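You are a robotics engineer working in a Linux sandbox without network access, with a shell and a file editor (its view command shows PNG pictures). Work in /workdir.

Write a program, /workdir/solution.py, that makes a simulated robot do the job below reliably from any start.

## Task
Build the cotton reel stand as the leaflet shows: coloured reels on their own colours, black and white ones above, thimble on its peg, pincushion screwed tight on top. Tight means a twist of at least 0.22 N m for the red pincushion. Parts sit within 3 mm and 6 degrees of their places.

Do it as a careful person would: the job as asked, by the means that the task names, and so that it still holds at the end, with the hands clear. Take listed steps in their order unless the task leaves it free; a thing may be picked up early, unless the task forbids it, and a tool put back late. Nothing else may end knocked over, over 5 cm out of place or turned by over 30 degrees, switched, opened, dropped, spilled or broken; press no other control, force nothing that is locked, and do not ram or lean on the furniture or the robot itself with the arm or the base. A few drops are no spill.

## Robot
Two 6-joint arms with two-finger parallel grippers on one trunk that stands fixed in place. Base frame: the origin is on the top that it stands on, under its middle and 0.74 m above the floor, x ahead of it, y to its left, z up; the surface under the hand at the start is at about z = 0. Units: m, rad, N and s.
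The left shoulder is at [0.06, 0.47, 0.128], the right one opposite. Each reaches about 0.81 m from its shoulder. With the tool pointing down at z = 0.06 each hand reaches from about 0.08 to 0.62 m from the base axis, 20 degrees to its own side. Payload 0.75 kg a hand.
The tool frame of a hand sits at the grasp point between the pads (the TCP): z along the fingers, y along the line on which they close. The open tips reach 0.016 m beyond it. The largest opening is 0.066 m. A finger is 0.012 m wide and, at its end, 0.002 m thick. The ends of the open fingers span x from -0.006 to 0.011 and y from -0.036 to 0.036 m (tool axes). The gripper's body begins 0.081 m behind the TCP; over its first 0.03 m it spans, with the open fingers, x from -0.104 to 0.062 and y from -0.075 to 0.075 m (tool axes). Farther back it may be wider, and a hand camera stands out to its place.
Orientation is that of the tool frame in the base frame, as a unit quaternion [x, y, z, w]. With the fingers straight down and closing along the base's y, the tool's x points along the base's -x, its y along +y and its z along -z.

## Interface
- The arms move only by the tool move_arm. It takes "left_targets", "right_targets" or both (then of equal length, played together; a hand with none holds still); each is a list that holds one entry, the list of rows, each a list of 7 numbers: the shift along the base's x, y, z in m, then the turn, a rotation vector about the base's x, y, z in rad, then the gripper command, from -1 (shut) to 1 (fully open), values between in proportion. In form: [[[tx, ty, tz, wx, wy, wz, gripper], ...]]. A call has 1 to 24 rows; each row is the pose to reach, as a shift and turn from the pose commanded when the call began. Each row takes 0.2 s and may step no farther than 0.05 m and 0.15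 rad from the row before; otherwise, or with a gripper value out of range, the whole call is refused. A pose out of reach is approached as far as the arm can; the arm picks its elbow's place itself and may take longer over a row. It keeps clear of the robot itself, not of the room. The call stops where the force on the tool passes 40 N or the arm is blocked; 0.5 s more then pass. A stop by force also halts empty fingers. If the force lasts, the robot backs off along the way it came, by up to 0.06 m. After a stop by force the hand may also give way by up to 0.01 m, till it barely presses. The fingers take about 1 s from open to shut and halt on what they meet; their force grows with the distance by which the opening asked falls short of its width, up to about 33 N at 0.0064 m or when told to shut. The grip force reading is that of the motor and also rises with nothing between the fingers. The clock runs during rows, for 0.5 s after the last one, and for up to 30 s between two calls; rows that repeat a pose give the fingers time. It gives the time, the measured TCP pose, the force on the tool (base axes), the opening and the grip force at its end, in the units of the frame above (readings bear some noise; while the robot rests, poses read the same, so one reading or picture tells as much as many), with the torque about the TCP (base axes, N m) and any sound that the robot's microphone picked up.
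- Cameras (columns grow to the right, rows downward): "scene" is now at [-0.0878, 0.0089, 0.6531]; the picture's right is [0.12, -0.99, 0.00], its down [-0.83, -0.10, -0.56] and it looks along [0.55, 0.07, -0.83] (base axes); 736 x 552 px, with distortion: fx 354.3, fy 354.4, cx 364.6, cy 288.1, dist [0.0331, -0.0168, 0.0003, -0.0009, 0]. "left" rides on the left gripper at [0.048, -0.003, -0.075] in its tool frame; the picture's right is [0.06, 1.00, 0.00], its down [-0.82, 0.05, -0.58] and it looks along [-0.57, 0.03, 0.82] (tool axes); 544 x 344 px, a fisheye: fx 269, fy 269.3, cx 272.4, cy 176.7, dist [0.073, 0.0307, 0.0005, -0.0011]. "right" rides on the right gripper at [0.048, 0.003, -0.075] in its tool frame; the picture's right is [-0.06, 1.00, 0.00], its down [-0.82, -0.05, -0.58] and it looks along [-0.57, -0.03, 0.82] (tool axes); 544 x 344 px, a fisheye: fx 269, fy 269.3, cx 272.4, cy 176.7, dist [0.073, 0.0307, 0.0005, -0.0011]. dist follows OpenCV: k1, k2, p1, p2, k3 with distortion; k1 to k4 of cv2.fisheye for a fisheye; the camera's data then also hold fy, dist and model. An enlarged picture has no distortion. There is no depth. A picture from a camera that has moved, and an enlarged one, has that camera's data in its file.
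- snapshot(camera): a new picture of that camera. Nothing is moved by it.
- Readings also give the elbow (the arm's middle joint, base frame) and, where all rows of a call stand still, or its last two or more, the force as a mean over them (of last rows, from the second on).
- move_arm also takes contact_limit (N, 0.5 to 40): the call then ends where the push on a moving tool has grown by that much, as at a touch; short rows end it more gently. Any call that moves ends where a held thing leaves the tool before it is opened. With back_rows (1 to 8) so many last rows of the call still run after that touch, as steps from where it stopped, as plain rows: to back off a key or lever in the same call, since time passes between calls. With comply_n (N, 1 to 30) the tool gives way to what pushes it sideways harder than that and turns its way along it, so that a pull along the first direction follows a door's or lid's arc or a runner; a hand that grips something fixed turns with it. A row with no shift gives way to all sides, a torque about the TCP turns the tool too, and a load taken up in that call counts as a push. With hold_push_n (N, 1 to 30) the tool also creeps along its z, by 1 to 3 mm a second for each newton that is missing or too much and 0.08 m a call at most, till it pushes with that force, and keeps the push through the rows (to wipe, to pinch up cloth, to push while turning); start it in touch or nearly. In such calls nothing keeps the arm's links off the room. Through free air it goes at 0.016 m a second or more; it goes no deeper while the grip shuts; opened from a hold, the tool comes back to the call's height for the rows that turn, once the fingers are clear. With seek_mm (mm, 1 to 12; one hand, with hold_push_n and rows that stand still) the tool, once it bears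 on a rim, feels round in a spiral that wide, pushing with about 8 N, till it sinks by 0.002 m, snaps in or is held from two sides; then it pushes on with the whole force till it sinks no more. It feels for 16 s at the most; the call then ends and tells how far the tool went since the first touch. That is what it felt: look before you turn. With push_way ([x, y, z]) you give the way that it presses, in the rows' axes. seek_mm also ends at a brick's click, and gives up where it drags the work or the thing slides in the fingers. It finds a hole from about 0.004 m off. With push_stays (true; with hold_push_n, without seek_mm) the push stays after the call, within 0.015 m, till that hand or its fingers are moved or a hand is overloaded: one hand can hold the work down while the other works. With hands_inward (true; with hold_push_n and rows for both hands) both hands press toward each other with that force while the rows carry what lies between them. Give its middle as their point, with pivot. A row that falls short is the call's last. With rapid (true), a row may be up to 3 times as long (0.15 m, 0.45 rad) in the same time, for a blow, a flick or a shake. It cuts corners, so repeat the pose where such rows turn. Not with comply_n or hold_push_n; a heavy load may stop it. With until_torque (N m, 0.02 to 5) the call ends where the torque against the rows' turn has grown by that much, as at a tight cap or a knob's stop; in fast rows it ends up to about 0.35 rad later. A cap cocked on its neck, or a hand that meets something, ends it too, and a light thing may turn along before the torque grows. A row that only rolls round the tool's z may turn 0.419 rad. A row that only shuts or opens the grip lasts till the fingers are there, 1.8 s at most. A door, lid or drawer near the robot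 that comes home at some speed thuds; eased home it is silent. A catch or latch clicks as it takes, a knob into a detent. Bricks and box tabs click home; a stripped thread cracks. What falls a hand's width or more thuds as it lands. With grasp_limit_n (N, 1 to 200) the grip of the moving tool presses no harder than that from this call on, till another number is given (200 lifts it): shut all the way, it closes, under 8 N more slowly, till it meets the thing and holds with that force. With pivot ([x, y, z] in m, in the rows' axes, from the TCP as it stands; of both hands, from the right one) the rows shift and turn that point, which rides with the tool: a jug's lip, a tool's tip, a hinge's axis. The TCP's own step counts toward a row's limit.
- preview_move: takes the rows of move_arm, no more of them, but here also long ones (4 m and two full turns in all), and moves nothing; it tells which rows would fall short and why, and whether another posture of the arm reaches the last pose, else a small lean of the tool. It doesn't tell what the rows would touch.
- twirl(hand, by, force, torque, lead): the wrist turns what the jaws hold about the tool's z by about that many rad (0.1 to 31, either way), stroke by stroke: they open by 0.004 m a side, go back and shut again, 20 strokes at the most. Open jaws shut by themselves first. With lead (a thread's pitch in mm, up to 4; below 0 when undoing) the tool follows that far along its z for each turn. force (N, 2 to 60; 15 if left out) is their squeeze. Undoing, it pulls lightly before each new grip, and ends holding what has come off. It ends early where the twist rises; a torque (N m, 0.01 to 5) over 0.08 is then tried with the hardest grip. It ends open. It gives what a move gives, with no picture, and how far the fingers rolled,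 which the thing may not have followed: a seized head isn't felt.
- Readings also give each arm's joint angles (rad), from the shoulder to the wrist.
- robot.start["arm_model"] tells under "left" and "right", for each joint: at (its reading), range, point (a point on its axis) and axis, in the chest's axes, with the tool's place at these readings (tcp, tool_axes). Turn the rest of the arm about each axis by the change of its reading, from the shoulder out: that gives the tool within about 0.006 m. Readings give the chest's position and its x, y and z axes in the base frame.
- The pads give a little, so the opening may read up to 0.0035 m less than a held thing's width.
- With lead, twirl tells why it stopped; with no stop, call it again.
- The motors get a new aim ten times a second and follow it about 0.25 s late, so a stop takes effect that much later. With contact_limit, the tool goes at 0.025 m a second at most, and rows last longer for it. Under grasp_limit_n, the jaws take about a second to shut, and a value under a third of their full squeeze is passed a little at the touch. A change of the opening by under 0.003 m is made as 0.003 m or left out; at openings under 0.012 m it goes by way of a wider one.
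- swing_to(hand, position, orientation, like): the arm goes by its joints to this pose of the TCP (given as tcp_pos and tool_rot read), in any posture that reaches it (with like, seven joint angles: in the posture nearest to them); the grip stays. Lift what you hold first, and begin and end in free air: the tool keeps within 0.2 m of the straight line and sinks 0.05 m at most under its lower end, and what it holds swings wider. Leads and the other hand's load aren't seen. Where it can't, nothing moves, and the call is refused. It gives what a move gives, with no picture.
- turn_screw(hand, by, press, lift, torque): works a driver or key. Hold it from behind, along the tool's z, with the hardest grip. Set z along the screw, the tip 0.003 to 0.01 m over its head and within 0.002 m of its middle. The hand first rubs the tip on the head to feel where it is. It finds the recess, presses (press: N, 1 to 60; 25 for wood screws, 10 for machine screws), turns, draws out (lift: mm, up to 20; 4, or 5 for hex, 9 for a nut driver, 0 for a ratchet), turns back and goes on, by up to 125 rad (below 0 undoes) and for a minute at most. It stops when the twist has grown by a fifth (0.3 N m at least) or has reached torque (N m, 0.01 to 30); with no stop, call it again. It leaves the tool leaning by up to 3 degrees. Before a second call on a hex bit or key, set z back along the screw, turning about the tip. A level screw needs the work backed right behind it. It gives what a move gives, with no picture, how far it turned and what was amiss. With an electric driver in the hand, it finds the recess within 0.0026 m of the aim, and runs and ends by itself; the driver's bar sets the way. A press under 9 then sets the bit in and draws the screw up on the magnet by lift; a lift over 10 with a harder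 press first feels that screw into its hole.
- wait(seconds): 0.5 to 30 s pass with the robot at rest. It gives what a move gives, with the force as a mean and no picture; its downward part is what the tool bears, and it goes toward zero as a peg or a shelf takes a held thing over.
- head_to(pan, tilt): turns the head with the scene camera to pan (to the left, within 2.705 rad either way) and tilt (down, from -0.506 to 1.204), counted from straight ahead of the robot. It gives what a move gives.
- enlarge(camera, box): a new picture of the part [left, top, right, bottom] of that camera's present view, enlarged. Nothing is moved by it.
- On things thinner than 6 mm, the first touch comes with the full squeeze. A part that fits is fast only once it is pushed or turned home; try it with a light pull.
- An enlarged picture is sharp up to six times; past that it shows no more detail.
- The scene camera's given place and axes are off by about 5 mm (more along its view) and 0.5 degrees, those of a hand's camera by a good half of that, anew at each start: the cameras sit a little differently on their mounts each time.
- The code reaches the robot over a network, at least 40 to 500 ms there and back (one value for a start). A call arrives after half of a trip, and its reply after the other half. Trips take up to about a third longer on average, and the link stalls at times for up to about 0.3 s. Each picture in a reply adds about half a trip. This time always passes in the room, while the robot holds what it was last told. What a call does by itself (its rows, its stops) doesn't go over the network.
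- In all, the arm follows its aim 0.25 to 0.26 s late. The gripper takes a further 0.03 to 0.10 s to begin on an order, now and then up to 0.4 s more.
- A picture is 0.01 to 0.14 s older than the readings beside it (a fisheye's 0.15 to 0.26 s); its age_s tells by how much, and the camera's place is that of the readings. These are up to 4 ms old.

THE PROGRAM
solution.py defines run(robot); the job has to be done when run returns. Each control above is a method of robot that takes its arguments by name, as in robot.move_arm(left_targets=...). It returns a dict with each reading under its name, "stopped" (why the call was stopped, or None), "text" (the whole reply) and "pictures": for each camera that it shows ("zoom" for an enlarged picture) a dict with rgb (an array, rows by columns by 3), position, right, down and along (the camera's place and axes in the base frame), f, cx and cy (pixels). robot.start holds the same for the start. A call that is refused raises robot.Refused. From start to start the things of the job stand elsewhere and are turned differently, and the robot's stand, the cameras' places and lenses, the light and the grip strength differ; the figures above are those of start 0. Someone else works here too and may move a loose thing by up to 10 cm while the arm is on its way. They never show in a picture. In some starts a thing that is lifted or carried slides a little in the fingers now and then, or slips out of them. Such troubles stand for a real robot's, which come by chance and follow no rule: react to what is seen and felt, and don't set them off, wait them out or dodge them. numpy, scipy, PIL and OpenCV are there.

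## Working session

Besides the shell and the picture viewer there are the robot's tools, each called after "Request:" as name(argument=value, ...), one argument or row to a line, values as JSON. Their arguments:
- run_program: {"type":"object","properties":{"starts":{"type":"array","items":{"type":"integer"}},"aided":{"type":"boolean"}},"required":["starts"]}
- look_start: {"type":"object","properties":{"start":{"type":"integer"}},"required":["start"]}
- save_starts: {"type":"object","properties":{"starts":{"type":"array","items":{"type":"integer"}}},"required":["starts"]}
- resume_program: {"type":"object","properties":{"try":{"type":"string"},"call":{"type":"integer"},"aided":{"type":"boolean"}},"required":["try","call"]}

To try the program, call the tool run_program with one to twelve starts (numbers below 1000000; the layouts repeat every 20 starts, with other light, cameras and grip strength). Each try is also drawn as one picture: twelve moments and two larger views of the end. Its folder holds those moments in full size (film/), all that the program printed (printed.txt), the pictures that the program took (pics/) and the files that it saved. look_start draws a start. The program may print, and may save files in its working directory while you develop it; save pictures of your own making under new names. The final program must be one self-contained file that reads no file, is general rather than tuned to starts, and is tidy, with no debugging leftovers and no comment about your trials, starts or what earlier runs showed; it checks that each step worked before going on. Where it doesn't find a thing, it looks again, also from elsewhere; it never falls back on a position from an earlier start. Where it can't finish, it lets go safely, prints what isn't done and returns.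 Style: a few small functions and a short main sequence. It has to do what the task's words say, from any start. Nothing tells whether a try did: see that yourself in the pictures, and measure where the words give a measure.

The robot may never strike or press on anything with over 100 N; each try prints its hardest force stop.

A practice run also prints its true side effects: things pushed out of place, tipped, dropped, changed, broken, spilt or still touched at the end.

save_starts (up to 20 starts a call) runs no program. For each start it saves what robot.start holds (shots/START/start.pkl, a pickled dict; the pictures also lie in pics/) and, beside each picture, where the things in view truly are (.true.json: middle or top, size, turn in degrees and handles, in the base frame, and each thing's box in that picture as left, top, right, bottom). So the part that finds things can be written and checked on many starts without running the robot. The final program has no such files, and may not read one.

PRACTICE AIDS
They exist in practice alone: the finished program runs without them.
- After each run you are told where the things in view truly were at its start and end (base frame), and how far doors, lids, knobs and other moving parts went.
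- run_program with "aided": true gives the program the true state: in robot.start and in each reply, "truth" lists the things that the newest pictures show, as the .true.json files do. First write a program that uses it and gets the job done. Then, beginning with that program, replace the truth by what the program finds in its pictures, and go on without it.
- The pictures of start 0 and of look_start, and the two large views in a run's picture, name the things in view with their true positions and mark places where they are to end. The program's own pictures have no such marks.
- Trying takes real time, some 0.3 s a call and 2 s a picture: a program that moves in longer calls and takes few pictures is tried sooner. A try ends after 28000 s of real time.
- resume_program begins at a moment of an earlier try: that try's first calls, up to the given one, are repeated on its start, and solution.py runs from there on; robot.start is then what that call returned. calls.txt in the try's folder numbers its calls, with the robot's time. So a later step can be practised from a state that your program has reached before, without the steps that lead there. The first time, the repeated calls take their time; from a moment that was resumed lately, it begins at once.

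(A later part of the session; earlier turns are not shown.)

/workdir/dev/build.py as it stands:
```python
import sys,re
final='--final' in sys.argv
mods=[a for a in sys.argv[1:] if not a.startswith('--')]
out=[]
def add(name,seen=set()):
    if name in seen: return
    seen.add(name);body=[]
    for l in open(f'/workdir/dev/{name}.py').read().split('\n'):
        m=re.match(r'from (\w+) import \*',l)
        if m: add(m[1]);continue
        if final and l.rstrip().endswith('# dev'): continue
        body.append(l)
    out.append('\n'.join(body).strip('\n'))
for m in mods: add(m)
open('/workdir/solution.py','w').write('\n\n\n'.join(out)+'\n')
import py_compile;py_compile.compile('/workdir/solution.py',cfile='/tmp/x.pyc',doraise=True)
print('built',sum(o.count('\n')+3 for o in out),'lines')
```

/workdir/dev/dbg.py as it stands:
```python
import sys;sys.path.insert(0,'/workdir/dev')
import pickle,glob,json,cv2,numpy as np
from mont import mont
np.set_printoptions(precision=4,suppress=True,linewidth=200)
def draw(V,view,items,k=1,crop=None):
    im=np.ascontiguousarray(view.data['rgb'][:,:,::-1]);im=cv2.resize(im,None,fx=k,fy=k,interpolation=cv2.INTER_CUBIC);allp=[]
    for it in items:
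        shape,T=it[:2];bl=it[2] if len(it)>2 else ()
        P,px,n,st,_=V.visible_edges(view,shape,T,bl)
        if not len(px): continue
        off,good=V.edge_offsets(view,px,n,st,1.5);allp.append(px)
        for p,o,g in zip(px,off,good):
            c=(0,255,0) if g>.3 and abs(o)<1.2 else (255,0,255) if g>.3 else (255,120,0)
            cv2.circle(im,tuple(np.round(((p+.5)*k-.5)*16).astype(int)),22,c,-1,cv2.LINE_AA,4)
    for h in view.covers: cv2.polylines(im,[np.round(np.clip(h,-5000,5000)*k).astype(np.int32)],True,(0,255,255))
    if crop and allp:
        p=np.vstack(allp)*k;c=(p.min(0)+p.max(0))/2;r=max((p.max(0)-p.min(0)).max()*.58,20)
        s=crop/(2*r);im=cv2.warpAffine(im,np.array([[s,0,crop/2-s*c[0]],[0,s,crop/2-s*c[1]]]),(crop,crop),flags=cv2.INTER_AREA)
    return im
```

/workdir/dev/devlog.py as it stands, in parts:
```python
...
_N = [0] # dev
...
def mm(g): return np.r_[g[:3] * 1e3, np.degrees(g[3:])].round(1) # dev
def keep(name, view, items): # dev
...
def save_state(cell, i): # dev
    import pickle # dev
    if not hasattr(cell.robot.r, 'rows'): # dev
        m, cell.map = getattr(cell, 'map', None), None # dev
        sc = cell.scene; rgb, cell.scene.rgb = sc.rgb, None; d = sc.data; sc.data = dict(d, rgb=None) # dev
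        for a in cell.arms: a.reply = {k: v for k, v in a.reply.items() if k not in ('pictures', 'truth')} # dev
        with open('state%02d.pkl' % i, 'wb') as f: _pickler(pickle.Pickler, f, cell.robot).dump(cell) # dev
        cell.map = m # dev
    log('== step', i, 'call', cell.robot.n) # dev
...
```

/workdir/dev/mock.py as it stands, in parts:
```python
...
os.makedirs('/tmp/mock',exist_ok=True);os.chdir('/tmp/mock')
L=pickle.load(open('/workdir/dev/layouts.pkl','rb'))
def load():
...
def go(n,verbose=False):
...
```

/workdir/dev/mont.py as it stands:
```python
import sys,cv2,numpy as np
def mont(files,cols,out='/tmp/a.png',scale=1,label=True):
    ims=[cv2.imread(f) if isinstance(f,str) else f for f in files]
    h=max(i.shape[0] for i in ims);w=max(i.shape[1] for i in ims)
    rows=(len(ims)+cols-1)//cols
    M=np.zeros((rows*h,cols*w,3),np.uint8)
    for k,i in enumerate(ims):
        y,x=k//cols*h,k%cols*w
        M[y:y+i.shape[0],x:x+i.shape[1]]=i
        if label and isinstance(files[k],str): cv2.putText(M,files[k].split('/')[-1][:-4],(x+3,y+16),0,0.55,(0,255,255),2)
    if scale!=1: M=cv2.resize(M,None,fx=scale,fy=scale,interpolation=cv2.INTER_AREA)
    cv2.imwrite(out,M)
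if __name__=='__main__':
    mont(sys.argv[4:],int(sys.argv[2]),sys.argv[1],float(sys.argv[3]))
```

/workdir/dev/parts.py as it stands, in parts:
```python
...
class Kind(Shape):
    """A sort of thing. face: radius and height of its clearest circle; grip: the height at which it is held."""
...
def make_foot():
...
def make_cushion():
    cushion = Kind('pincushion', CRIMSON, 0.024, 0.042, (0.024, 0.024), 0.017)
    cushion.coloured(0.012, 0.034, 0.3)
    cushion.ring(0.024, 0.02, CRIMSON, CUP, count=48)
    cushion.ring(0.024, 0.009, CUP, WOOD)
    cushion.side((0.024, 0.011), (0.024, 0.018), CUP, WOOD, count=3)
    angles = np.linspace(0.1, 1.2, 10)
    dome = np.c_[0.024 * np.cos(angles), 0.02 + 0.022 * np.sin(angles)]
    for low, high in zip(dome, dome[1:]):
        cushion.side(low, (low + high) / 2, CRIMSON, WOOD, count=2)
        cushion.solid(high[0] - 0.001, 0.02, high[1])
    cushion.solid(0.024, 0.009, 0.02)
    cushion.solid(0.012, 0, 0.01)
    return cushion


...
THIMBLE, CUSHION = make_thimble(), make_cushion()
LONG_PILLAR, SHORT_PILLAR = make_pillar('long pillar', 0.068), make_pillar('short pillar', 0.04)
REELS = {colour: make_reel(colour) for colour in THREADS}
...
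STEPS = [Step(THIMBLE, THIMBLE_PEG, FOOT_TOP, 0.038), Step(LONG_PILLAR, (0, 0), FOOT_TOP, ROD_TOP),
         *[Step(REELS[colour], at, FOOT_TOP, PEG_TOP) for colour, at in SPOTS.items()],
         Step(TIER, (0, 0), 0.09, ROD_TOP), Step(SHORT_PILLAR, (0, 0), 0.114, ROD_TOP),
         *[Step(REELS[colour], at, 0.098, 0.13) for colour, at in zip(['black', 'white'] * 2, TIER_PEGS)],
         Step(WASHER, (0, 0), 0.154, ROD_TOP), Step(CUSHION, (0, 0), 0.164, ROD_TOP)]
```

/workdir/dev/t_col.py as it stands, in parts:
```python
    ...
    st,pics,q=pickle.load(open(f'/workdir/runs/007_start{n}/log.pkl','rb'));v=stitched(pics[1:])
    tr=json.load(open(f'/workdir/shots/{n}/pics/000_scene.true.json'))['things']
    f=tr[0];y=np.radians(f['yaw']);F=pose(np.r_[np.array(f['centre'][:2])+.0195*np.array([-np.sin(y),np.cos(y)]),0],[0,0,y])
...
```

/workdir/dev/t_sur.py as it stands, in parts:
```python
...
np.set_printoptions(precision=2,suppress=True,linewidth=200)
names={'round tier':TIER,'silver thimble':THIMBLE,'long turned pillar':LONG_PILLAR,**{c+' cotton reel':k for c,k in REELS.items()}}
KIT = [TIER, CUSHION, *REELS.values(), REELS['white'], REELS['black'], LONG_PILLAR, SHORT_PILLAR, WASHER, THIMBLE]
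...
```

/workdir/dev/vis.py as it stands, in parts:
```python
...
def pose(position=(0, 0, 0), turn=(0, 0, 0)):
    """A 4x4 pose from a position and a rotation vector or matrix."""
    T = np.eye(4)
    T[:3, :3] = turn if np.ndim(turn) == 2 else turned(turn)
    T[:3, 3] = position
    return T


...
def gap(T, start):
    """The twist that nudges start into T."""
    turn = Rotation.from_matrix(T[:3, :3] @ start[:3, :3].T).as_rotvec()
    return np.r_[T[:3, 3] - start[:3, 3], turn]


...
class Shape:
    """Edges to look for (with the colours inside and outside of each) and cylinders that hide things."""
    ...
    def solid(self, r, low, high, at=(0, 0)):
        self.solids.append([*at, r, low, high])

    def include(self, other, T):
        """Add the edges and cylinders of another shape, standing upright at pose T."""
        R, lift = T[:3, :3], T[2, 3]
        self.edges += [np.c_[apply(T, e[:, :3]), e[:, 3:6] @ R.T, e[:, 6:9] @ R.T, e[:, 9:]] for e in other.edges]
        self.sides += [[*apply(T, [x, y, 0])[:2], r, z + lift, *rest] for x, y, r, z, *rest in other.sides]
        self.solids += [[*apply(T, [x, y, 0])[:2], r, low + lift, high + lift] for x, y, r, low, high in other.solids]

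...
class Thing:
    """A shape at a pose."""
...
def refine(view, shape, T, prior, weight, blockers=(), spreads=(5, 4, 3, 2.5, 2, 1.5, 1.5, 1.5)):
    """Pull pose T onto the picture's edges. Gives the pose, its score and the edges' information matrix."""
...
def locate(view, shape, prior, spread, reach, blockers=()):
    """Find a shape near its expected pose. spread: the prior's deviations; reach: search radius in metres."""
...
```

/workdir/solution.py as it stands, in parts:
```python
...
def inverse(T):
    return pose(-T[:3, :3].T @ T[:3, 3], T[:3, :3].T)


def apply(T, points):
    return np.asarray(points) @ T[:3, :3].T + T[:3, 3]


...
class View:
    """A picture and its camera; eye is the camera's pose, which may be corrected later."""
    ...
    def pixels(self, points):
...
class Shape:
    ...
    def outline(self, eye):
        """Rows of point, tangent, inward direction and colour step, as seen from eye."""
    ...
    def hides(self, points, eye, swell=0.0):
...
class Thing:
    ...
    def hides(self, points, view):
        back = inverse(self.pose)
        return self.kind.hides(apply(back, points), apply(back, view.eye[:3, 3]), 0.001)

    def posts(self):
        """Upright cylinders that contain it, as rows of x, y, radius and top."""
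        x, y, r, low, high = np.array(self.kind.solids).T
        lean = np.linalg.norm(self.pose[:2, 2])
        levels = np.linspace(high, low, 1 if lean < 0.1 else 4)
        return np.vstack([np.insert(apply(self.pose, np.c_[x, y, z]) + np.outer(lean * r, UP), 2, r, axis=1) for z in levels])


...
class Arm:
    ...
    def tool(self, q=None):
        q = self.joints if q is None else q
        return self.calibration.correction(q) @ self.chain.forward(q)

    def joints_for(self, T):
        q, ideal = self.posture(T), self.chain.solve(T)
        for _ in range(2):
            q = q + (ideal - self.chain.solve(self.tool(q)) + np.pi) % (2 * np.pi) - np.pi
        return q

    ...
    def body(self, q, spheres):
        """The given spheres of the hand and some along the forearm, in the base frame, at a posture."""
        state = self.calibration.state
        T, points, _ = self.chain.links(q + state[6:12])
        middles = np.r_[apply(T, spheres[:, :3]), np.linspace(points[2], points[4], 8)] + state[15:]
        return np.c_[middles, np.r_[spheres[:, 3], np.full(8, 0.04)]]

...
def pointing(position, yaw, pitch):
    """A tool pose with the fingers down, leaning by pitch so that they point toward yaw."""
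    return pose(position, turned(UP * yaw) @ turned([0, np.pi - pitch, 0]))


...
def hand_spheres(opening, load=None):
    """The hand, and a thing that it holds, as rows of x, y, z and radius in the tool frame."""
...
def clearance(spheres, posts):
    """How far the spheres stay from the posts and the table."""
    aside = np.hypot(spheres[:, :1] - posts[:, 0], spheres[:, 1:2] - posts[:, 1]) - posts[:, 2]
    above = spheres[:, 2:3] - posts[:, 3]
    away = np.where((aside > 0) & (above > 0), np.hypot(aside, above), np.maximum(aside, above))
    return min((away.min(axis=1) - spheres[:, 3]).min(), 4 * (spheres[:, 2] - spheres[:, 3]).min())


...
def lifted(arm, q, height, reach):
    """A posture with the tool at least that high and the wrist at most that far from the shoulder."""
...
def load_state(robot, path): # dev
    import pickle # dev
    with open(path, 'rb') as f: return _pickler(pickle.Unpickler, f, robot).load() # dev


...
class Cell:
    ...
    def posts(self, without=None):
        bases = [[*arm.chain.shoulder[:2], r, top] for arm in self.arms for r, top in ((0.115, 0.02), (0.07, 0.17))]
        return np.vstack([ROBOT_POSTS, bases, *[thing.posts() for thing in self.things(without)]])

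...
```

```bash
cd /workdir && echo == 8; grep -v "cal \|watch\|state" runs/012_start8/log.txt | tail -62 | cut -c1-130 | head -44; echo == 13;  tail -12 runs/012_start13/log.txt | cut -c1-130
```

```text
== 8
 366   down [-0.3 -0.1  2.7  0.3 -0.2 -0.1] [4.7 6.  1.1]
 369   down [-1.5 -0.   2.7  0.2 -0.2 -0.1] [0.3 1.  1.4]
 374   down [-1.6  0.   2.5  0.3 -0.2  0.3] [0.1 1.5 2.2]
 381   down [-1.5  0.   4.2  0.5 -0.4  0.1] [1.7 2.3 3.1]
 386   load 0.46 0.46 [-0.   0.1  0.2  0.2  0.1 -0. ] w 26.10
 386   seat [-1.5  0.2  0.1  0.7 -0.7  0.2]
 393   check 0.66 [-0.1 -0.1  1.   0.1 -0.2  0.5] open 51.00 k060
 393   twist [0.  0.  0.  0.  0.  1.1]
 394 == step 11 call 296
 396 pick short pillar right 20 0.68 [ 1.  -1.3 -0.1 -0.   0.  -0. ] k061
 400   at [-0.4  0.7 -0.   0.2 -0.   0.5]
 401   width 25.00 22.60
 408   load 0.63 0.64 [-0.7  0.2  0.5 -0.3 -0.4  0.1] w 24.60
 408   stand 0.56 [-1.   0.8  0.  -0.  -0.  -0.2] k063
 414   over [ 0.8  0.4  8.   0.2 -0.4 -0. ]
 416   down [-0.1 -0.5  0.5  0.  -0.1 -0.1] [0.5 1.2 2.9]
 420   down [-0.7 -0.   1.6  0.2 -0.   0.2] [0.7 1.7 2.5]
 427   down [-0.5 -0.2  2.   0.2 -0.   0.1] [1.  1.6 2.2]
 428   load 0.52 0.52 [-0.  -0.1  0.3  0.1 -0.3 -0. ] w 24.60
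 428   seat [-0.3 -0.2  0.7  0.4 -0.3  0.1]
 433   check 0.50 [-0.1  0.1 -0.9  0.1  0.  -0. ] open 51.00 k064
 434 == step 12 call 320
 438 pick black reel right 20 0.65 [-1.9  1.6 -1.8  0.1 -0.1 -0. ] k065
 441   at [ 1.1  0.3 -0.3  0.2 -0.1 -0. ]
 442   width 30.40 22.40
 453   load 0.66 0.65 [-0.2  0.2 -0.4 -0.1 -0.5  0.1] w 30.40
 454   stand 0.52 [-1.4  0.4  0.1 -0.  -0.1  0.1] k067
 460   over [-1.2 -0.3  3.3  0.1 -0.1  0.2]
 466   down [-0.9 -0.5  0.6  0.1 -0.3 -0.2] [0.6 0.8 3. ]
 475   down [-1.3 -0.5  1.5  0.2 -0.3  0.1] [-0.3  0.   2.3]
 476   load 0.70 0.70 [ 0.3  0.4 -0.2 -0.1 -0.2  0. ] w 30.40
 476   seat [-1.6 -1.   0.5  0.3 -0.2  0.1]
 481   check 0.71 [ 0.3  0.3 -0.6  0.1  0.   0. ] open 56.00 k068
 481 == step 13 call 342
 487 pick white reel left 20 0.63 [ 6.2  1.2 -0.7 -0.1  0.  -0. ] k069
 489   at [-0.5  0.3  0.5 -0.1  0.1  0.3]
 491   width 30.40 22.80
 509   load 0.61 0.61 [-1.4 -1.5  0.8 -0.2 -0.4  0.1] w 30.40
 509   stand 0.56 [-0.8 -0.6 -0.1  0.  -0.   0.2] k071
 514   over [0.  0.3 2.7 0.1 0.2 0. ]
 520   down [ 0.6  0.5 15.  -1.1 -1.  -0.3] [ 5.1 -7.6  8. ]
 526   load 0.61 0.61 [-0.  -0.  -0.6  0.2 -0.2 -0.1] w 30.40
 527   stand 0.55 [-0.6 -0.4 -0.2 -0.   0.   0.1] k073
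 530   over [-0.6  0.2  4.6  0.1  0.1 -0.1]
== 13
 166   width 29.20 26.20
 169  watch 0.56 [ 0.3 -0.1 -0.  -0.   0.  -0.3] k031
 170   load 0.76 0.76 [-1.1 -0.  -0.4 -0.1 -0.   0. ] w 29.20
 170   stand 0.68 [-0.2  0.3 -0.2 -0.  -0.   0.1] k032
 173   over [ 0.5  0.3  5.7  0.  -0.3 -0. ]
 175   down [-0.7  1.2  1.4  0.3  0.1  0.5] [0.2 0.5 2.1]
 176   down [ 0.1  0.7 -0.2  0.3 -0.   0.2] [1.1 0.4 5. ]
 177   load 0.75 0.75 [-0.2 -0.  -0.  -0.  -0.1  0. ] w 29.20
 177   seat [ 0.1  0.9 -1.1  0.4 -0.   0.2]
 179   check 0.73 [-0.   0.3 -0.8  0.2 -0.1 -0. ] open 56.00 k033
 179 == step 5 call 156
 180 TROUBLE there is no clear way for the right arm
```

View /workdir/runs/012_start8/k071_put_white_reel.jpg

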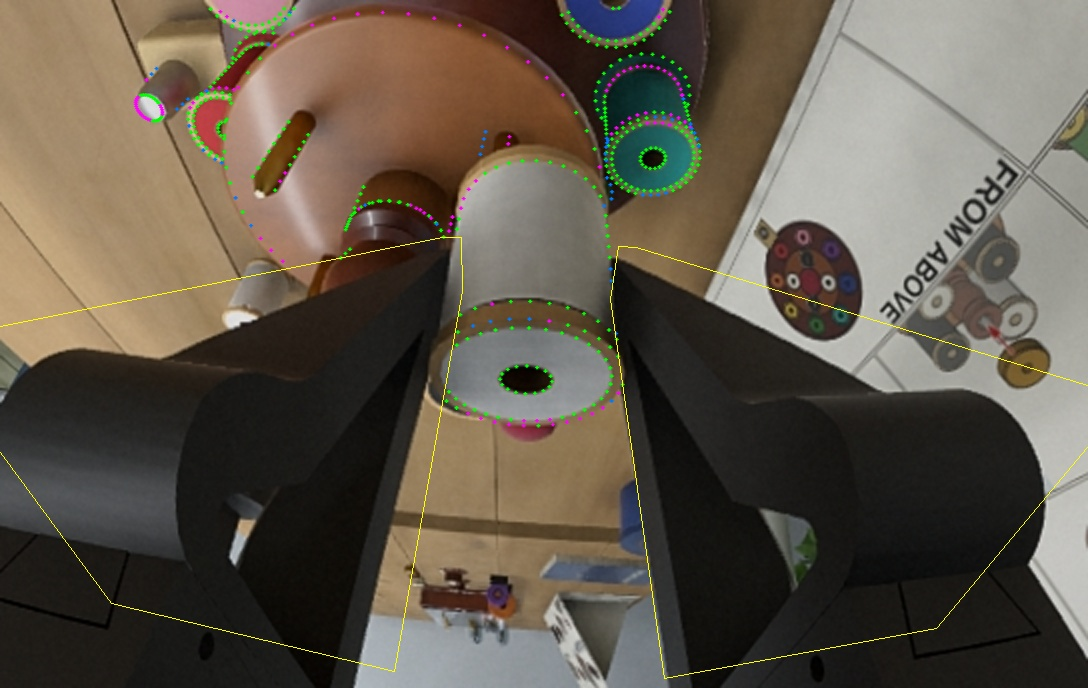

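```bash
cd /workdir && ls runs/012_start3/film | head -20; grep -h "load" runs/012_start*/log.txt | awk '{gsub(/[\[\]]/," "); if ($5*$5+$7*$7>9 || $9*$9>4) print}' | head; grep -h "over" runs/012_start*/log.txt | tr -d '[]' | awk '{printf "%s,%s,%s  ", $3,$4,$5} END {print ""}' | cut -c1-900; tail -8 runs/012_start3/calls.txt
```

```text
00_0s.png
01_23s.png
02_45s.png
03_76s.png
04_102s.png
05_121s.png
06_153s.png
07_184s.png
08_230s.png
09_288s.png
10_339s.png
11_405s.png
 201   load 0.78 0.78  -1.7 -0.2 -3.  -0.   0.8  0.   w 29.30
  67   load 0.36 0.68  -0.8  0.2  3.5  0.1  7.1 -0.   w 17.60
 189   load 0.70 0.70   0.1  0.6 -1.1 -0.6 -3.2  0.5  w 29.00
 213   load 0.45 0.65   3.3 -1.5 -3.7  0.4  5.2 -0.2  w 29.30
 254   load 0.73 0.74  -1.8  0.1  0.9 -0.1 -3.1  0.   w 29.30
-0.5,-0.3,4.5  0.1,0.7,6.2  0.2,-0.,0.8  0.5,-0.1,3.  0.5,0.3,0.2  -0.4,-0.5,-0.5  -0.4,0.,3.4  -0.2,0.4,5.2  -0.6,-0.1,2.6  -0.4,-0.3,-0.8  0.6,0.4,6.5  -0.3,0.3,3.3  0.2,0.5,5.8  -0.2,0.3,4.1  0.9,-0.9,1.2  0.5,0.3,5.7  -0.5,0.7,0.8  -0.4,-0.5,-0.3  -0.1,-0.2,3.7  0.5,-0.2,4.1  -0.,-0.1,-0.5  1.2,-0.8,1.2  -0.2,-0.8,4.2  0.6,0.2,3.5  -0.4,0.1,6.2  0.,-0.4,4.3  -0.1,0.2,5.  -0.3,0.2,3.5  -0.1,-0.7,2.5  -0.3,-1.3,5.5  0.2,0.1,5.2  -0.4,-0.2,3.9  0.4,0.5,5.5  0.2,-0.7,2.3  -0.2,-0.1,4.4  0.8,0.4,8.  -1.2,-0.3,3.3  0.,0.3,2.7  -0.6,0.2,4.6  0.1,0.5,3.7  -0.1,-0.5,2.9  -0.1,0.3,4.4  0.1,0.3,6.4  
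210 389.8 s snapshot
211 393.6 s move_arm
212 394.0 s snapshot
213 396.5 s move_arm
214 398.2 s move_arm
215 399.9 s move_arm
216 401.7 s move_arm
217 404.7 s move_arm
```

```bash
cd /workdir && python3 dev/mont.py /tmp/m.png 2 0.9 runs/012_start0/film/11_447s.png runs/012_start3/film/11_405s.png; sed -n '276,290p' runs/012_start0/calls.txt | tr '\n' ';'; cat runs/012_start0/printed.txt | head -5
```

```text
276 431.9 s snapshot;277 435.7 s move_arm;278 435.8 s snapshot;279 438.1 s move_arm;280 439.5 s move_arm;281 441.0 s move_arm;282 442.6 s move_arm;283 444.7 s move_arm;284 447.3 s move_arm;the right arm was stopped: stopped in row 7 (right hand): the held thing left the tool; the commanded pose is now the measured one
```

View /tmp/m.png

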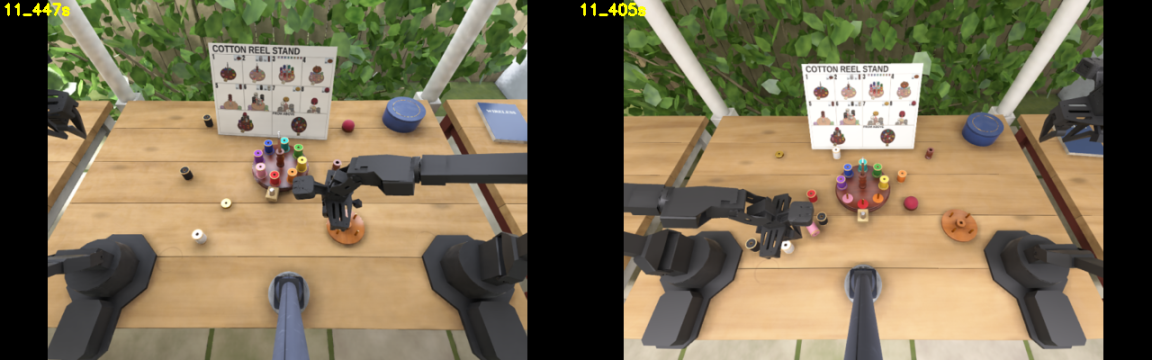

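```bash
cd /workdir && cat > dev/st.py <<'EOF'
"""helpers to load a saved dev state offline with the built solution"""
import sys,os,pickle,glob,importlib.util,numpy as np,cv2
np.set_printoptions(precision=3,suppress=True,linewidth=200)
def load(path='/workdir/solution.py'):
    spec=importlib.util.spec_from_file_location('S',path);S=importlib.util.module_from_spec(spec);sys.modules['S']=S;spec.loader.exec_module(S);S.log=lambda *a:print(*a);return S
def view(S,run,k):
    d,eye,covers,items=pickle.load(open(f'/workdir/runs/{run}/k{k:03d}.pkl','rb'));d=dict(d,rgb=cv2.imdecode(d['rgb'],1));v=S.View(d);v.eye=eye;v.covers=covers;return v,items
EOF
cat > /tmp/d2.py <<'EOF'
import sys;sys.path.insert(0,'/workdir/dev')
from st import *
S=load()
c=S.load_state(None,'/workdir/runs/012_start13/state05.pkl');a=c.arms[1]
goal=a.joints_for(S.pointing([0.3,a.chain.shoulder[1],0.28],0,0.25));print(a.joints,a.tool()[:3,3],goal,a.opening)
sp=S.hand_spheres(a.opening);P=c.posts()
for h in (0,.17,.25,.33):
    q=S.lifted(a,a.joints,h,.585);print(h,q,S.clearance(a.body(q,sp),P),[round(S.clearance(a.body(q+(goal-q)*f,sp),P),3) for f in (.05,.1,.2,.3,.5)])
c=S.load_state(None,'/workdir/runs/012_start8/state13.pkl');v,items=view(S,'012_start8',71)
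K=c.stand.kind;eye=S.apply(S.inverse(c.stand.pose),v.eye[:3,3]);rows=K.outline(eye)
m=(abs(rows[:,2]-.115)<.016)&(np.hypot(rows[:,0],rows[:,1])>.03);print(eye);r=rows[m&(abs(rows[:,2]-.114)<.002)][:,:3];print(np.c_[r,K.hides(r,eye,-.0002),v.pixels(S.apply(c.stand.pose,r))*2])
EOF
python3 /tmp/d2.py 2>&1 | cut -c1-200 | head -30
```

```text
Traceback (most recent call last):
  File "/tmp/d2.py", line 4, in <module>
    c=S.load_state(None,'/workdir/runs/012_start13/state05.pkl');a=c.arms[1]
  File "/workdir/solution.py", line 940, in load_state
    with open(path, 'rb') as f: return _pickler(pickle.Unpickler, f, robot).load() # dev
         ~~~~^^^^^^^^^^^^
FileNotFoundError: [Errno 2] No such file or directory: '/workdir/runs/012_start13/state05.pkl'
```

```bash
cd /workdir && ls runs/012_start13 | grep -v "^k0" | head; ls runs/012_start13 | wc -l; du -sh runs/012_start13 runs/012_start8; df -h /workdir | tail -1
```

```text
calls.txt
film
film.png
log.txt
pics
printed.txt
solution.py
73
41M	runs/012_start13
88M	runs/012_start8
/dev/vda        252G  2.9G   79G   4% /
```

```bash
cd /workdir && sed -i "s/if not hasattr(cell.robot.r, 'rows'): # dev/if type(cell.robot.r).__name__ != 'R': # dev/" dev/devlog.py && cat > dev/mk_layouts2.py <<'EOF'
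from dbg import *
from survey import *
out=pickle.load(open('/workdir/dev/layouts.pkl','rb'))
names={'round tier':'tier','silver thimble':'thimble','long turned pillar':'long pillar'}
rng=np.random.default_rng(0)
for n in range(10,20):
    ks=sorted(glob.glob(f'/workdir/runs/*_start{n}/k001.pkl'))
    if ks:
        items=pickle.load(open(ks[-1],'rb'))[3]
        if len(items)>=20:
            out[n]=[(k,T) for k,T,_ in [items[0],items[-1],*items[1:-1]]];print(n,'real');continue
    tr=json.load(open(f'/workdir/shots/{n}/pics/000_scene.true.json'))['things']
    f=tr[0];y=np.radians(f['yaw']);F=pose(np.r_[np.array(f['centre'][:2])+.0195*np.array([-np.sin(y),np.cos(y)]),0],[0,0,y])
    L=[('foot',F),('leaflet',pose([max(F[0,3]+.17,.5),F[1,3],0]))]+[(names.get(t['name'],t['name'].replace('cotton ','')),pose([*t['centre'][:2],0],[0,0,np.radians(t['yaw'])])) for t in tr[1:]]
    for k in ('short pillar','washer','pincushion'):
        while True:
            p=rng.uniform([.1,-.3],[.46,.3])
            if min(np.linalg.norm(T[:2,3]-p)-{'foot':.12,'tier':.04}.get(a,0) for a,T in L)>.06: break
        L.append((k,pose([*p,0])))
    out[n]=L
pickle.dump(out,open('/workdir/dev/layouts.pkl','wb'))
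EOF
cd dev && python3 mk_layouts2.py; cd ..; python3 dev/build.py job; (python3 dev/mock.py 10 11 12 13 14 113 111 & python3 dev/mock.py 15 16 17 18 19 118 119; wait) 2>&1 | grep -v "^   TR" | cut -c1-190 | head -30
```

```text
13 real
built 1273 lines
10 cpu 16 robot 590 calls 285 thi:l20 lon:r36 yel:r20 gre:r20 tea:r20 blu:l28 pur:l20 pin:l20 red:r20 ora:r20 tie:r10 sho:r20 bla:l36 whi:r10 bla:l20 whi:l20 whi:r20 was:l28 pin:r0
15 cpu 19 robot 612 calls 295 thi:r20 lon:r28 yel:r20 gre:l20 gre:r20 tea:r20 blu:r20 pur:l20 pin:l20 red:l20 ora:r20 tie:r10 sho:l36 bla:r20 whi:r20 bla:l28 whi:r20 was:l36 pin:r0
11 cpu 14 robot 559 calls 273 thi:r20 lon:r28 yel:r36 gre:r20 tea:r20 blu:l20 pur:l20 pin:l20 red:r20 ora:r20 tie:r10 sho:r20 bla:r20 whi:r10 bla:l20 whi:l20 whi:r20 was:l28 pin:r0
16 cpu 18 robot 657 calls 318 thi:r20 lon:l36 yel:l20 yel:r20 gre:l20 gre:r20 tea:r20 blu:l20 pur:l20 pin:l20 red:l20 ora:r20 tie:r10 sho:l28 bla:l28 whi:r10 bla:r20 whi:l20 whi:r20 was:r20 
the thimble cannot be brought to its place
17 cpu 4 robot 56 calls 19
12 cpu 15 robot 596 calls 295 thi:r20 lon:r36 yel:r20 gre:l20 gre:r20 tea:r20 blu:l20 pur:l20 pin:l20 red:r20 ora:r20 tie:r10 sho:r20 bla:r20 whi:r10 bla:l20 whi:r44 was:r20 pin:l0 pin:r8
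there is no clear way for the right arm
13 cpu 5 robot 201 calls 93 thi:l20 lon:r36 yel:l20 gre:l20 tea:r20 blu:r28
the white reel cannot be brought to its place
18 cpu 16 robot 545 calls 263 thi:l28 lon:r36 yel:l20 gre:l20 tea:r20 blu:r28 pur:l20 pur:r20 pin:l20 pin:r20 red:r28 ora:l20 tie:r10 sho:l28 bla:l20 whi:r20 bla:r20
14 cpu 18 robot 642 calls 310 thi:l20 lon:r28 yel:l20 yel:r20 gre:r28 tea:r20 blu:l20 pur:l20 pin:l20 red:r20 ora:r20 tie:r10 sho:l36 bla:r28 whi:r10 bla:l20 whi:l20 whi:r20 was:r20 pin:l0 p
19 cpu 13 robot 549 calls 269 thi:l20 lon:r28 yel:l20 gre:l20 tea:r28 blu:l20 pur:l20 pin:l20 red:l20 ora:r20 tie:r20 sho:r20 bla:l20 whi:l20 bla:l20 whi:r20 was:r20 pin:r16
the white reel cannot be brought to its place
118 cpu 14 robot 484 calls 235 thi:r28 lon:l36 yel:l20 gre:r28 tea:l20 blu:r20 pur:r20 pin:r20 red:l28 ora:l20 tie:l10 sho:r28 bla:l20 whi:l20 bla:r28
113 cpu 17 robot 598 calls 290 thi:r20 lon:l36 yel:r20 yel:l20 gre:l44 tea:l20 blu:r20 pur:r20 pin:r20 red:r20 ora:l20 tie:l10 sho:l20 bla:r44 whi:l20 bla:r20 whi:l36 was:r28 pin:l0
111 cpu 14 robot 548 calls 268 thi:l20 lon:l28 yel:r20 gre:r20 tea:l20 blu:l44 pur:l20 pin:l28 red:r20 ora:l20 tie:l10 sho:l20 bla:l20 whi:l20 bla:l36 whi:r20 was:r28 pin:l0
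119 cpu 15 robot 559 calls 275 thi:r20 lon:l28 yel:r20 gre:r20 tea:l20 blu:l20 pur:r20 pin:r20 red:r20 ora:r20 tie:l20 sho:l20 bla:r20 whi:l20 bla:r20 whi:r20 was:l20 pin:l16
```

```bash
cd /workdir && cat > /tmp/d1.py <<'EOF'
import sys;sys.path.insert(0,'/workdir/dev')
import mock,numpy as np
np.set_printoptions(precision=3,suppress=True,linewidth=200)
ld=mock.load
def load():
    S=ld();r=S.route
    def route(arm,goal,posts,margin=.02):
        try: return r(arm,goal,posts,margin)
        except S.Trouble:
            print('start',arm.joints,arm.tool()[:3,3],'goal',goal,arm.tool(goal)[:3,3],arm.load and arm.load.kind.name)
            sp=S.hand_spheres(arm.width,arm.load)
            for h in (0,.17,.25,.33):
                a,b=(S.lifted(arm,q,h,.585) for q in (arm.joints,goal))
                print(h,np.array([S.clearance(arm.body(q,sp),posts) for q in np.linspace(a,b,11)]))
            raise
    S.route=route;return S
mock.load=load;mock.go(13)
EOF
python3 /tmp/d1.py 2>&1 | cut -c1-200 | head -8
```

```text
start [ 1.374 -0.104  2.218 -0.001  0.678  0.003] [ 0.129 -0.124  0.09 ] goal [ 1.473  0.773  0.862  0.053  1.02  -0.115] [0.114 0.173 0.105] None
0 [0.016 0.006 0.008 0.017 0.01  0.007 0.01  0.018 0.03  0.03  0.025]
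0.17 [0.036 0.036 0.033 0.018 0.01  0.006 0.007 0.013 0.023 0.031 0.025]
0.25 [ 0.073  0.058  0.04   0.024  0.012  0.005  0.001 -0.002  0.001  0.006  0.014]
0.33 [ 0.078  0.063  0.048  0.035  0.022  0.011  0.002 -0.005 -0.01  -0.014 -0.017]
   TROUBLE there is no clear way for the right arm
there is no clear way for the right arm
13 cpu 5 robot 201 calls 93 thi:l20 lon:r36 yel:l20 gre:l20 tea:r20 blu:r28
```

```bash
cd /workdir && cat > /tmp/d2.py <<'EOF'
import sys;sys.path.insert(0,'/workdir/dev')
from st import *
S=load();os.chdir('/tmp')
out=[]
for k in (63,67,71,73):
    v,items=view(S,'012_start8',k);(n,H,_),(_,F,_)=items
    held=S.Thing([s.kind for s in S.STEPS if s.kind.name==n][0],H)
    prior=F@S.pose([0,0,.09],[0,0,0.02]);up=S.Shape();up.solid(.0134,.114,.154);up.solid(.0056,0,.174)
    if k>70: up.solid(.0158,.098,.14,(.026,.026))
    bl=[held,S.Thing(up,F)]
    T,s,I=S.locate(v,S.TIER,prior,[.001,.001,.001,.01,.01,.06],.003,bl)
    print(k,n,'%.2f'%s,S.mm(S.gap(S.inverse(F)@T,S.pose([0,0,.09]))),S.mm(np.sqrt(np.diag(np.linalg.inv(I+np.diag(1/np.square([.001,.001,.001,.01,.01,.06])))))))
    S._N[0]=k-1;S.keep('t',v,[(S.TIER,T,bl)])
EOF
python3 /tmp/d2.py 2>&1 | cut -c1-200 | head; python3 dev/mont.py /tmp/m.png 2 0.6 /tmp/k063_t.jpg /tmp/k067_t.jpg /tmp/k071_t.jpg /tmp/k073_t.jpg
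```

```text
63 short pillar 0.66 [0.  0.2 0.5 0.  0.1 1.8] [0.4 0.3 0.6 0.5 0.5 1.3]
Traceback (most recent call last):
  File "/tmp/d2.py", line 13, in <module>
    S._N[0]=k-1;S.keep('t',v,[(S.TIER,T,bl)])
                ~~~~~~^^^^^^^^^^^^^^^^^^^^^^^
  File "/workdir/solution.py", line 909, in keep
    pickle.dump((d, view.eye, view.covers, [(getattr(s, 'name', ''), T, [(b.kind.name, b.pose) for b in bl]) for s, T, bl in items]), open('k%03d.pkl' % _N[0], 'wb')) # dev
                                                                          ^^^^^^^^^^^
AttributeError: 'Shape' object has no attribute 'name'[ WARN:0@0.011] global loadsave.cpp:275 findDecoder imread_('/tmp/k067_t.jpg'): can't open/read file: check file path/integrity
[ WARN:0@0.011] global loadsave.cpp:275 findDecoder imread_('/tmp/k071_t.jpg'): can't open/read file: check file path/integrity
[ WARN:0@0.011] global loadsave.cpp:275 findDecoder imread_('/tmp/k073_t.jpg'): can't open/read file: check file path/integrity
Traceback (most recent call last):
  File "/workdir/dev/mont.py", line 14, in <module>
    mont(sys.argv[4:],int(sys.argv[2]),sys.argv[1],float(sys.argv[3]))
    ~~~~^^^^^^^^^^^^^^^^^^^^^^^^^^^^^^^^^^^^^^^^^^^^^^^^^^^^^^^^^^^^^^
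  File "/workdir/dev/mont.py", line 4, in mont
    h=max(i.shape[0] for i in ims);w=max(i.shape[1] for i in ims)
  File "/workdir/dev/mont.py", line 4, in <genexpr>
    h=max(i.shape[0] for i in ims);w=max(i.shape[1] for i in ims)
          ^^^^^^^
AttributeError: 'NoneType' object has no attribute 'shape'
```

View /tmp/m.png

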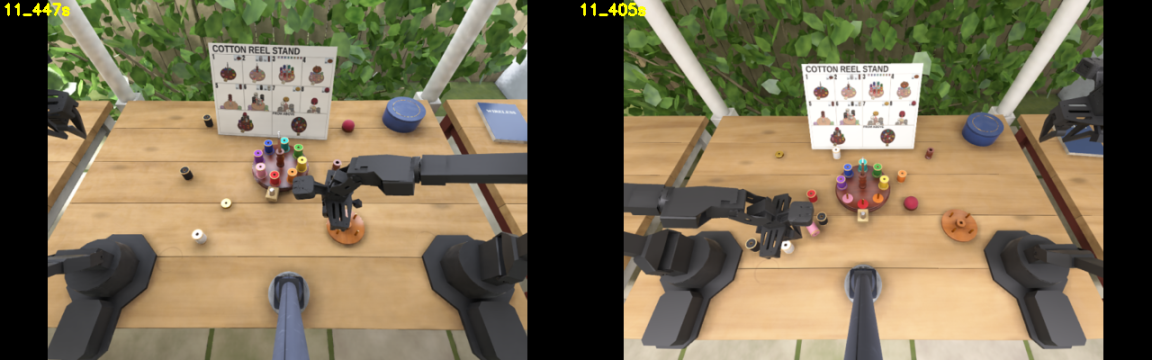

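```bash
cd /workdir && sed -i 's/up=S.Shape();/up=S.Kind("u",0,0,0);/' /tmp/d2.py && python3 /tmp/d2.py 2>&1 | cut -c1-200 | head && python3 dev/mont.py /tmp/m2.png 2 0.55 /tmp/k063_t.jpg /tmp/k067_t.jpg /tmp/k071_t.jpg /tmp/k073_t.jpg
```

```text
63 short pillar 0.66 [0.  0.2 0.5 0.  0.1 1.8] [0.4 0.3 0.6 0.5 0.5 1.3]
67 black reel 0.56 [-0.2 -0.3  0.4  0.2  0.   1.5] [0.4 0.4 0.7 0.5 0.5 0.6]
71 white reel 0.47 [ 0.6 -0.1  0.3 -0.   0.1  0.8] [0.4 0.4 0.8 0.5 0.5 2.1]
73 white reel 0.50 [ 0.1  0.   0.2 -0.1 -0.   0.3] [0.3 0.4 0.7 0.5 0.5 1.2]
```

View /tmp/m2.png

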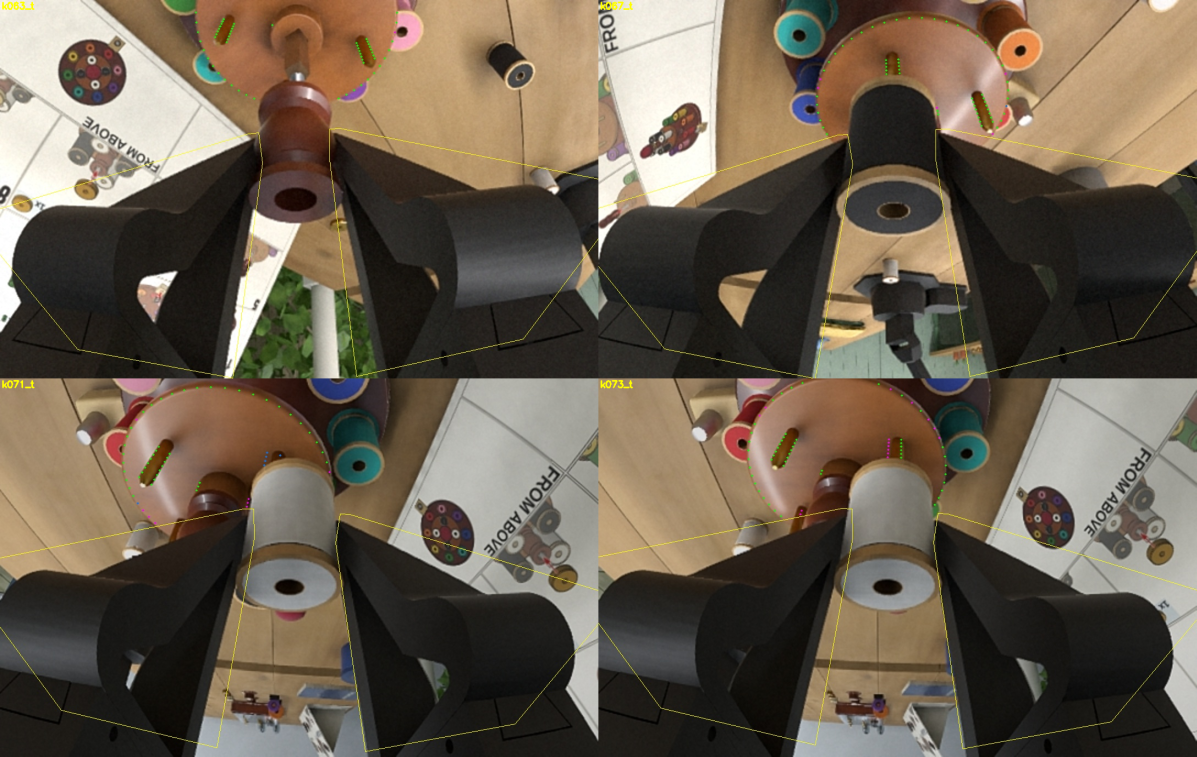

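```bash
cd /workdir && cat > /tmp/d2.py <<'EOF'
import sys;sys.path.insert(0,'/workdir/dev')
from st import *
S=load();os.chdir('/tmp')
for k in (67,71,73,75):
    v,items=view(S,'012_start8',k);(n,H,_),(_,F,_)=items
    held=S.Thing([s.kind for s in S.STEPS if s.kind.name==n][0],H)
    up=S.Kind("u",0,0,0);up.solid(.0134,.114,.154);up.solid(.0056,0,.174)
    if k>70: up.solid(.0158,.098,.14,(.026,.026))
    bl=[held,S.Thing(up,F)]
    for y in (-6,-3,0,3,6):
        prior=F@S.pose([0,0,.09],[0,0,np.radians(y)])
        T,s,I=S.refine(v,S.TIER,prior,prior,np.diag(1/np.square([.001,.001,.001,.01,.01,.06])),bl)
        print(k,y,'%.2f'%s,S.mm(S.gap(S.inverse(F)@T,S.pose([0,0,.09]))))
K=S.make_foot()
for s in S.STEPS[:13]: K.include(s.kind,s.seat)
eye=S.apply(S.inverse(F),v.eye[:3,3]);rows=K.outline(eye)
r=rows[(abs(rows[:,2]-.114)<.002)&(np.hypot(rows[:,0],rows[:,1])>.03)][:,:3];print(np.c_[r,K.hides(r,eye,-.0002),v.pixels(S.apply(F,r))*2])
EOF
python3 /tmp/d2.py 2>&1 | cut -c1-200 | head -40
```

```text
67 -6 0.46 [ 0.2 -0.7  0.4  0.1  0.  -3.5]
67 -3 0.56 [-0.2 -0.3  0.5  0.2  0.   1.2]
67 0 0.56 [-0.2 -0.3  0.4  0.2  0.   1.4]
67 3 0.56 [-0.2 -0.3  0.4  0.2  0.   1.7]
67 6 0.56 [-0.3 -0.4  0.3  0.2  0.   2. ]
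71 -6 0.52 [ 0.5 -0.4  0.3  0.1  0.1 -4.5]
71 -3 0.52 [ 0.5 -0.4  0.3  0.1  0.1 -4.1]
71 0 0.48 [ 0.6 -0.2  0.3 -0.   0.1 -0.5]
71 3 0.44 [ 0.6 -0.2  0.3 -0.   0.1  2.1]
71 6 0.41 [ 0.6 -0.1  0.4 -0.   0.1  5.1]
73 -6 0.55 [-0.4 -0.3  0.1  0.1 -0.1 -3.8]
73 -3 0.55 [-0.4 -0.2  0.2  0.1 -0.1 -3.6]
73 0 0.50 [-0.1 -0.   0.2 -0.1 -0.  -0.6]
73 3 0.49 [ 0.   0.1  0.3 -0.1 -0.   0.8]
73 6 0.48 [-0.   0.2  0.3 -0.1 -0.   1.2]
75 -6 0.57 [-0.4 -0.3  0.   0.1 -0.1 -4.4]
75 -3 0.55 [-0.4 -0.2  0.1  0.1 -0.1 -4.1]
75 0 0.55 [-0.5 -0.   0.2 -0.  -0.1 -3.2]
75 3 0.50 [-0.3  0.2  0.3 -0.1 -0.  -0.9]
75 6 0.39 [ 0.4  0.1  0.3 -0.1  0.1  4.6]
[[  0.026   0.029   0.114   1.    536.284 279.447]
 [  0.026   0.023   0.114   1.    517.466 278.629]
 [ -0.026   0.029   0.114   0.    548.786 137.867]
 [ -0.026   0.023   0.114   0.    524.651 136.9  ]
 [ -0.024  -0.023   0.114   0.    343.231 137.559]
 [ -0.028  -0.028   0.114   0.    322.311 126.505]
 [  0.027  -0.023   0.114   0.    375.409 274.635]
 [  0.025  -0.029   0.114   0.    357.62  269.341]
 [  0.024   0.041   0.114   0.    573.984 277.194]]
```

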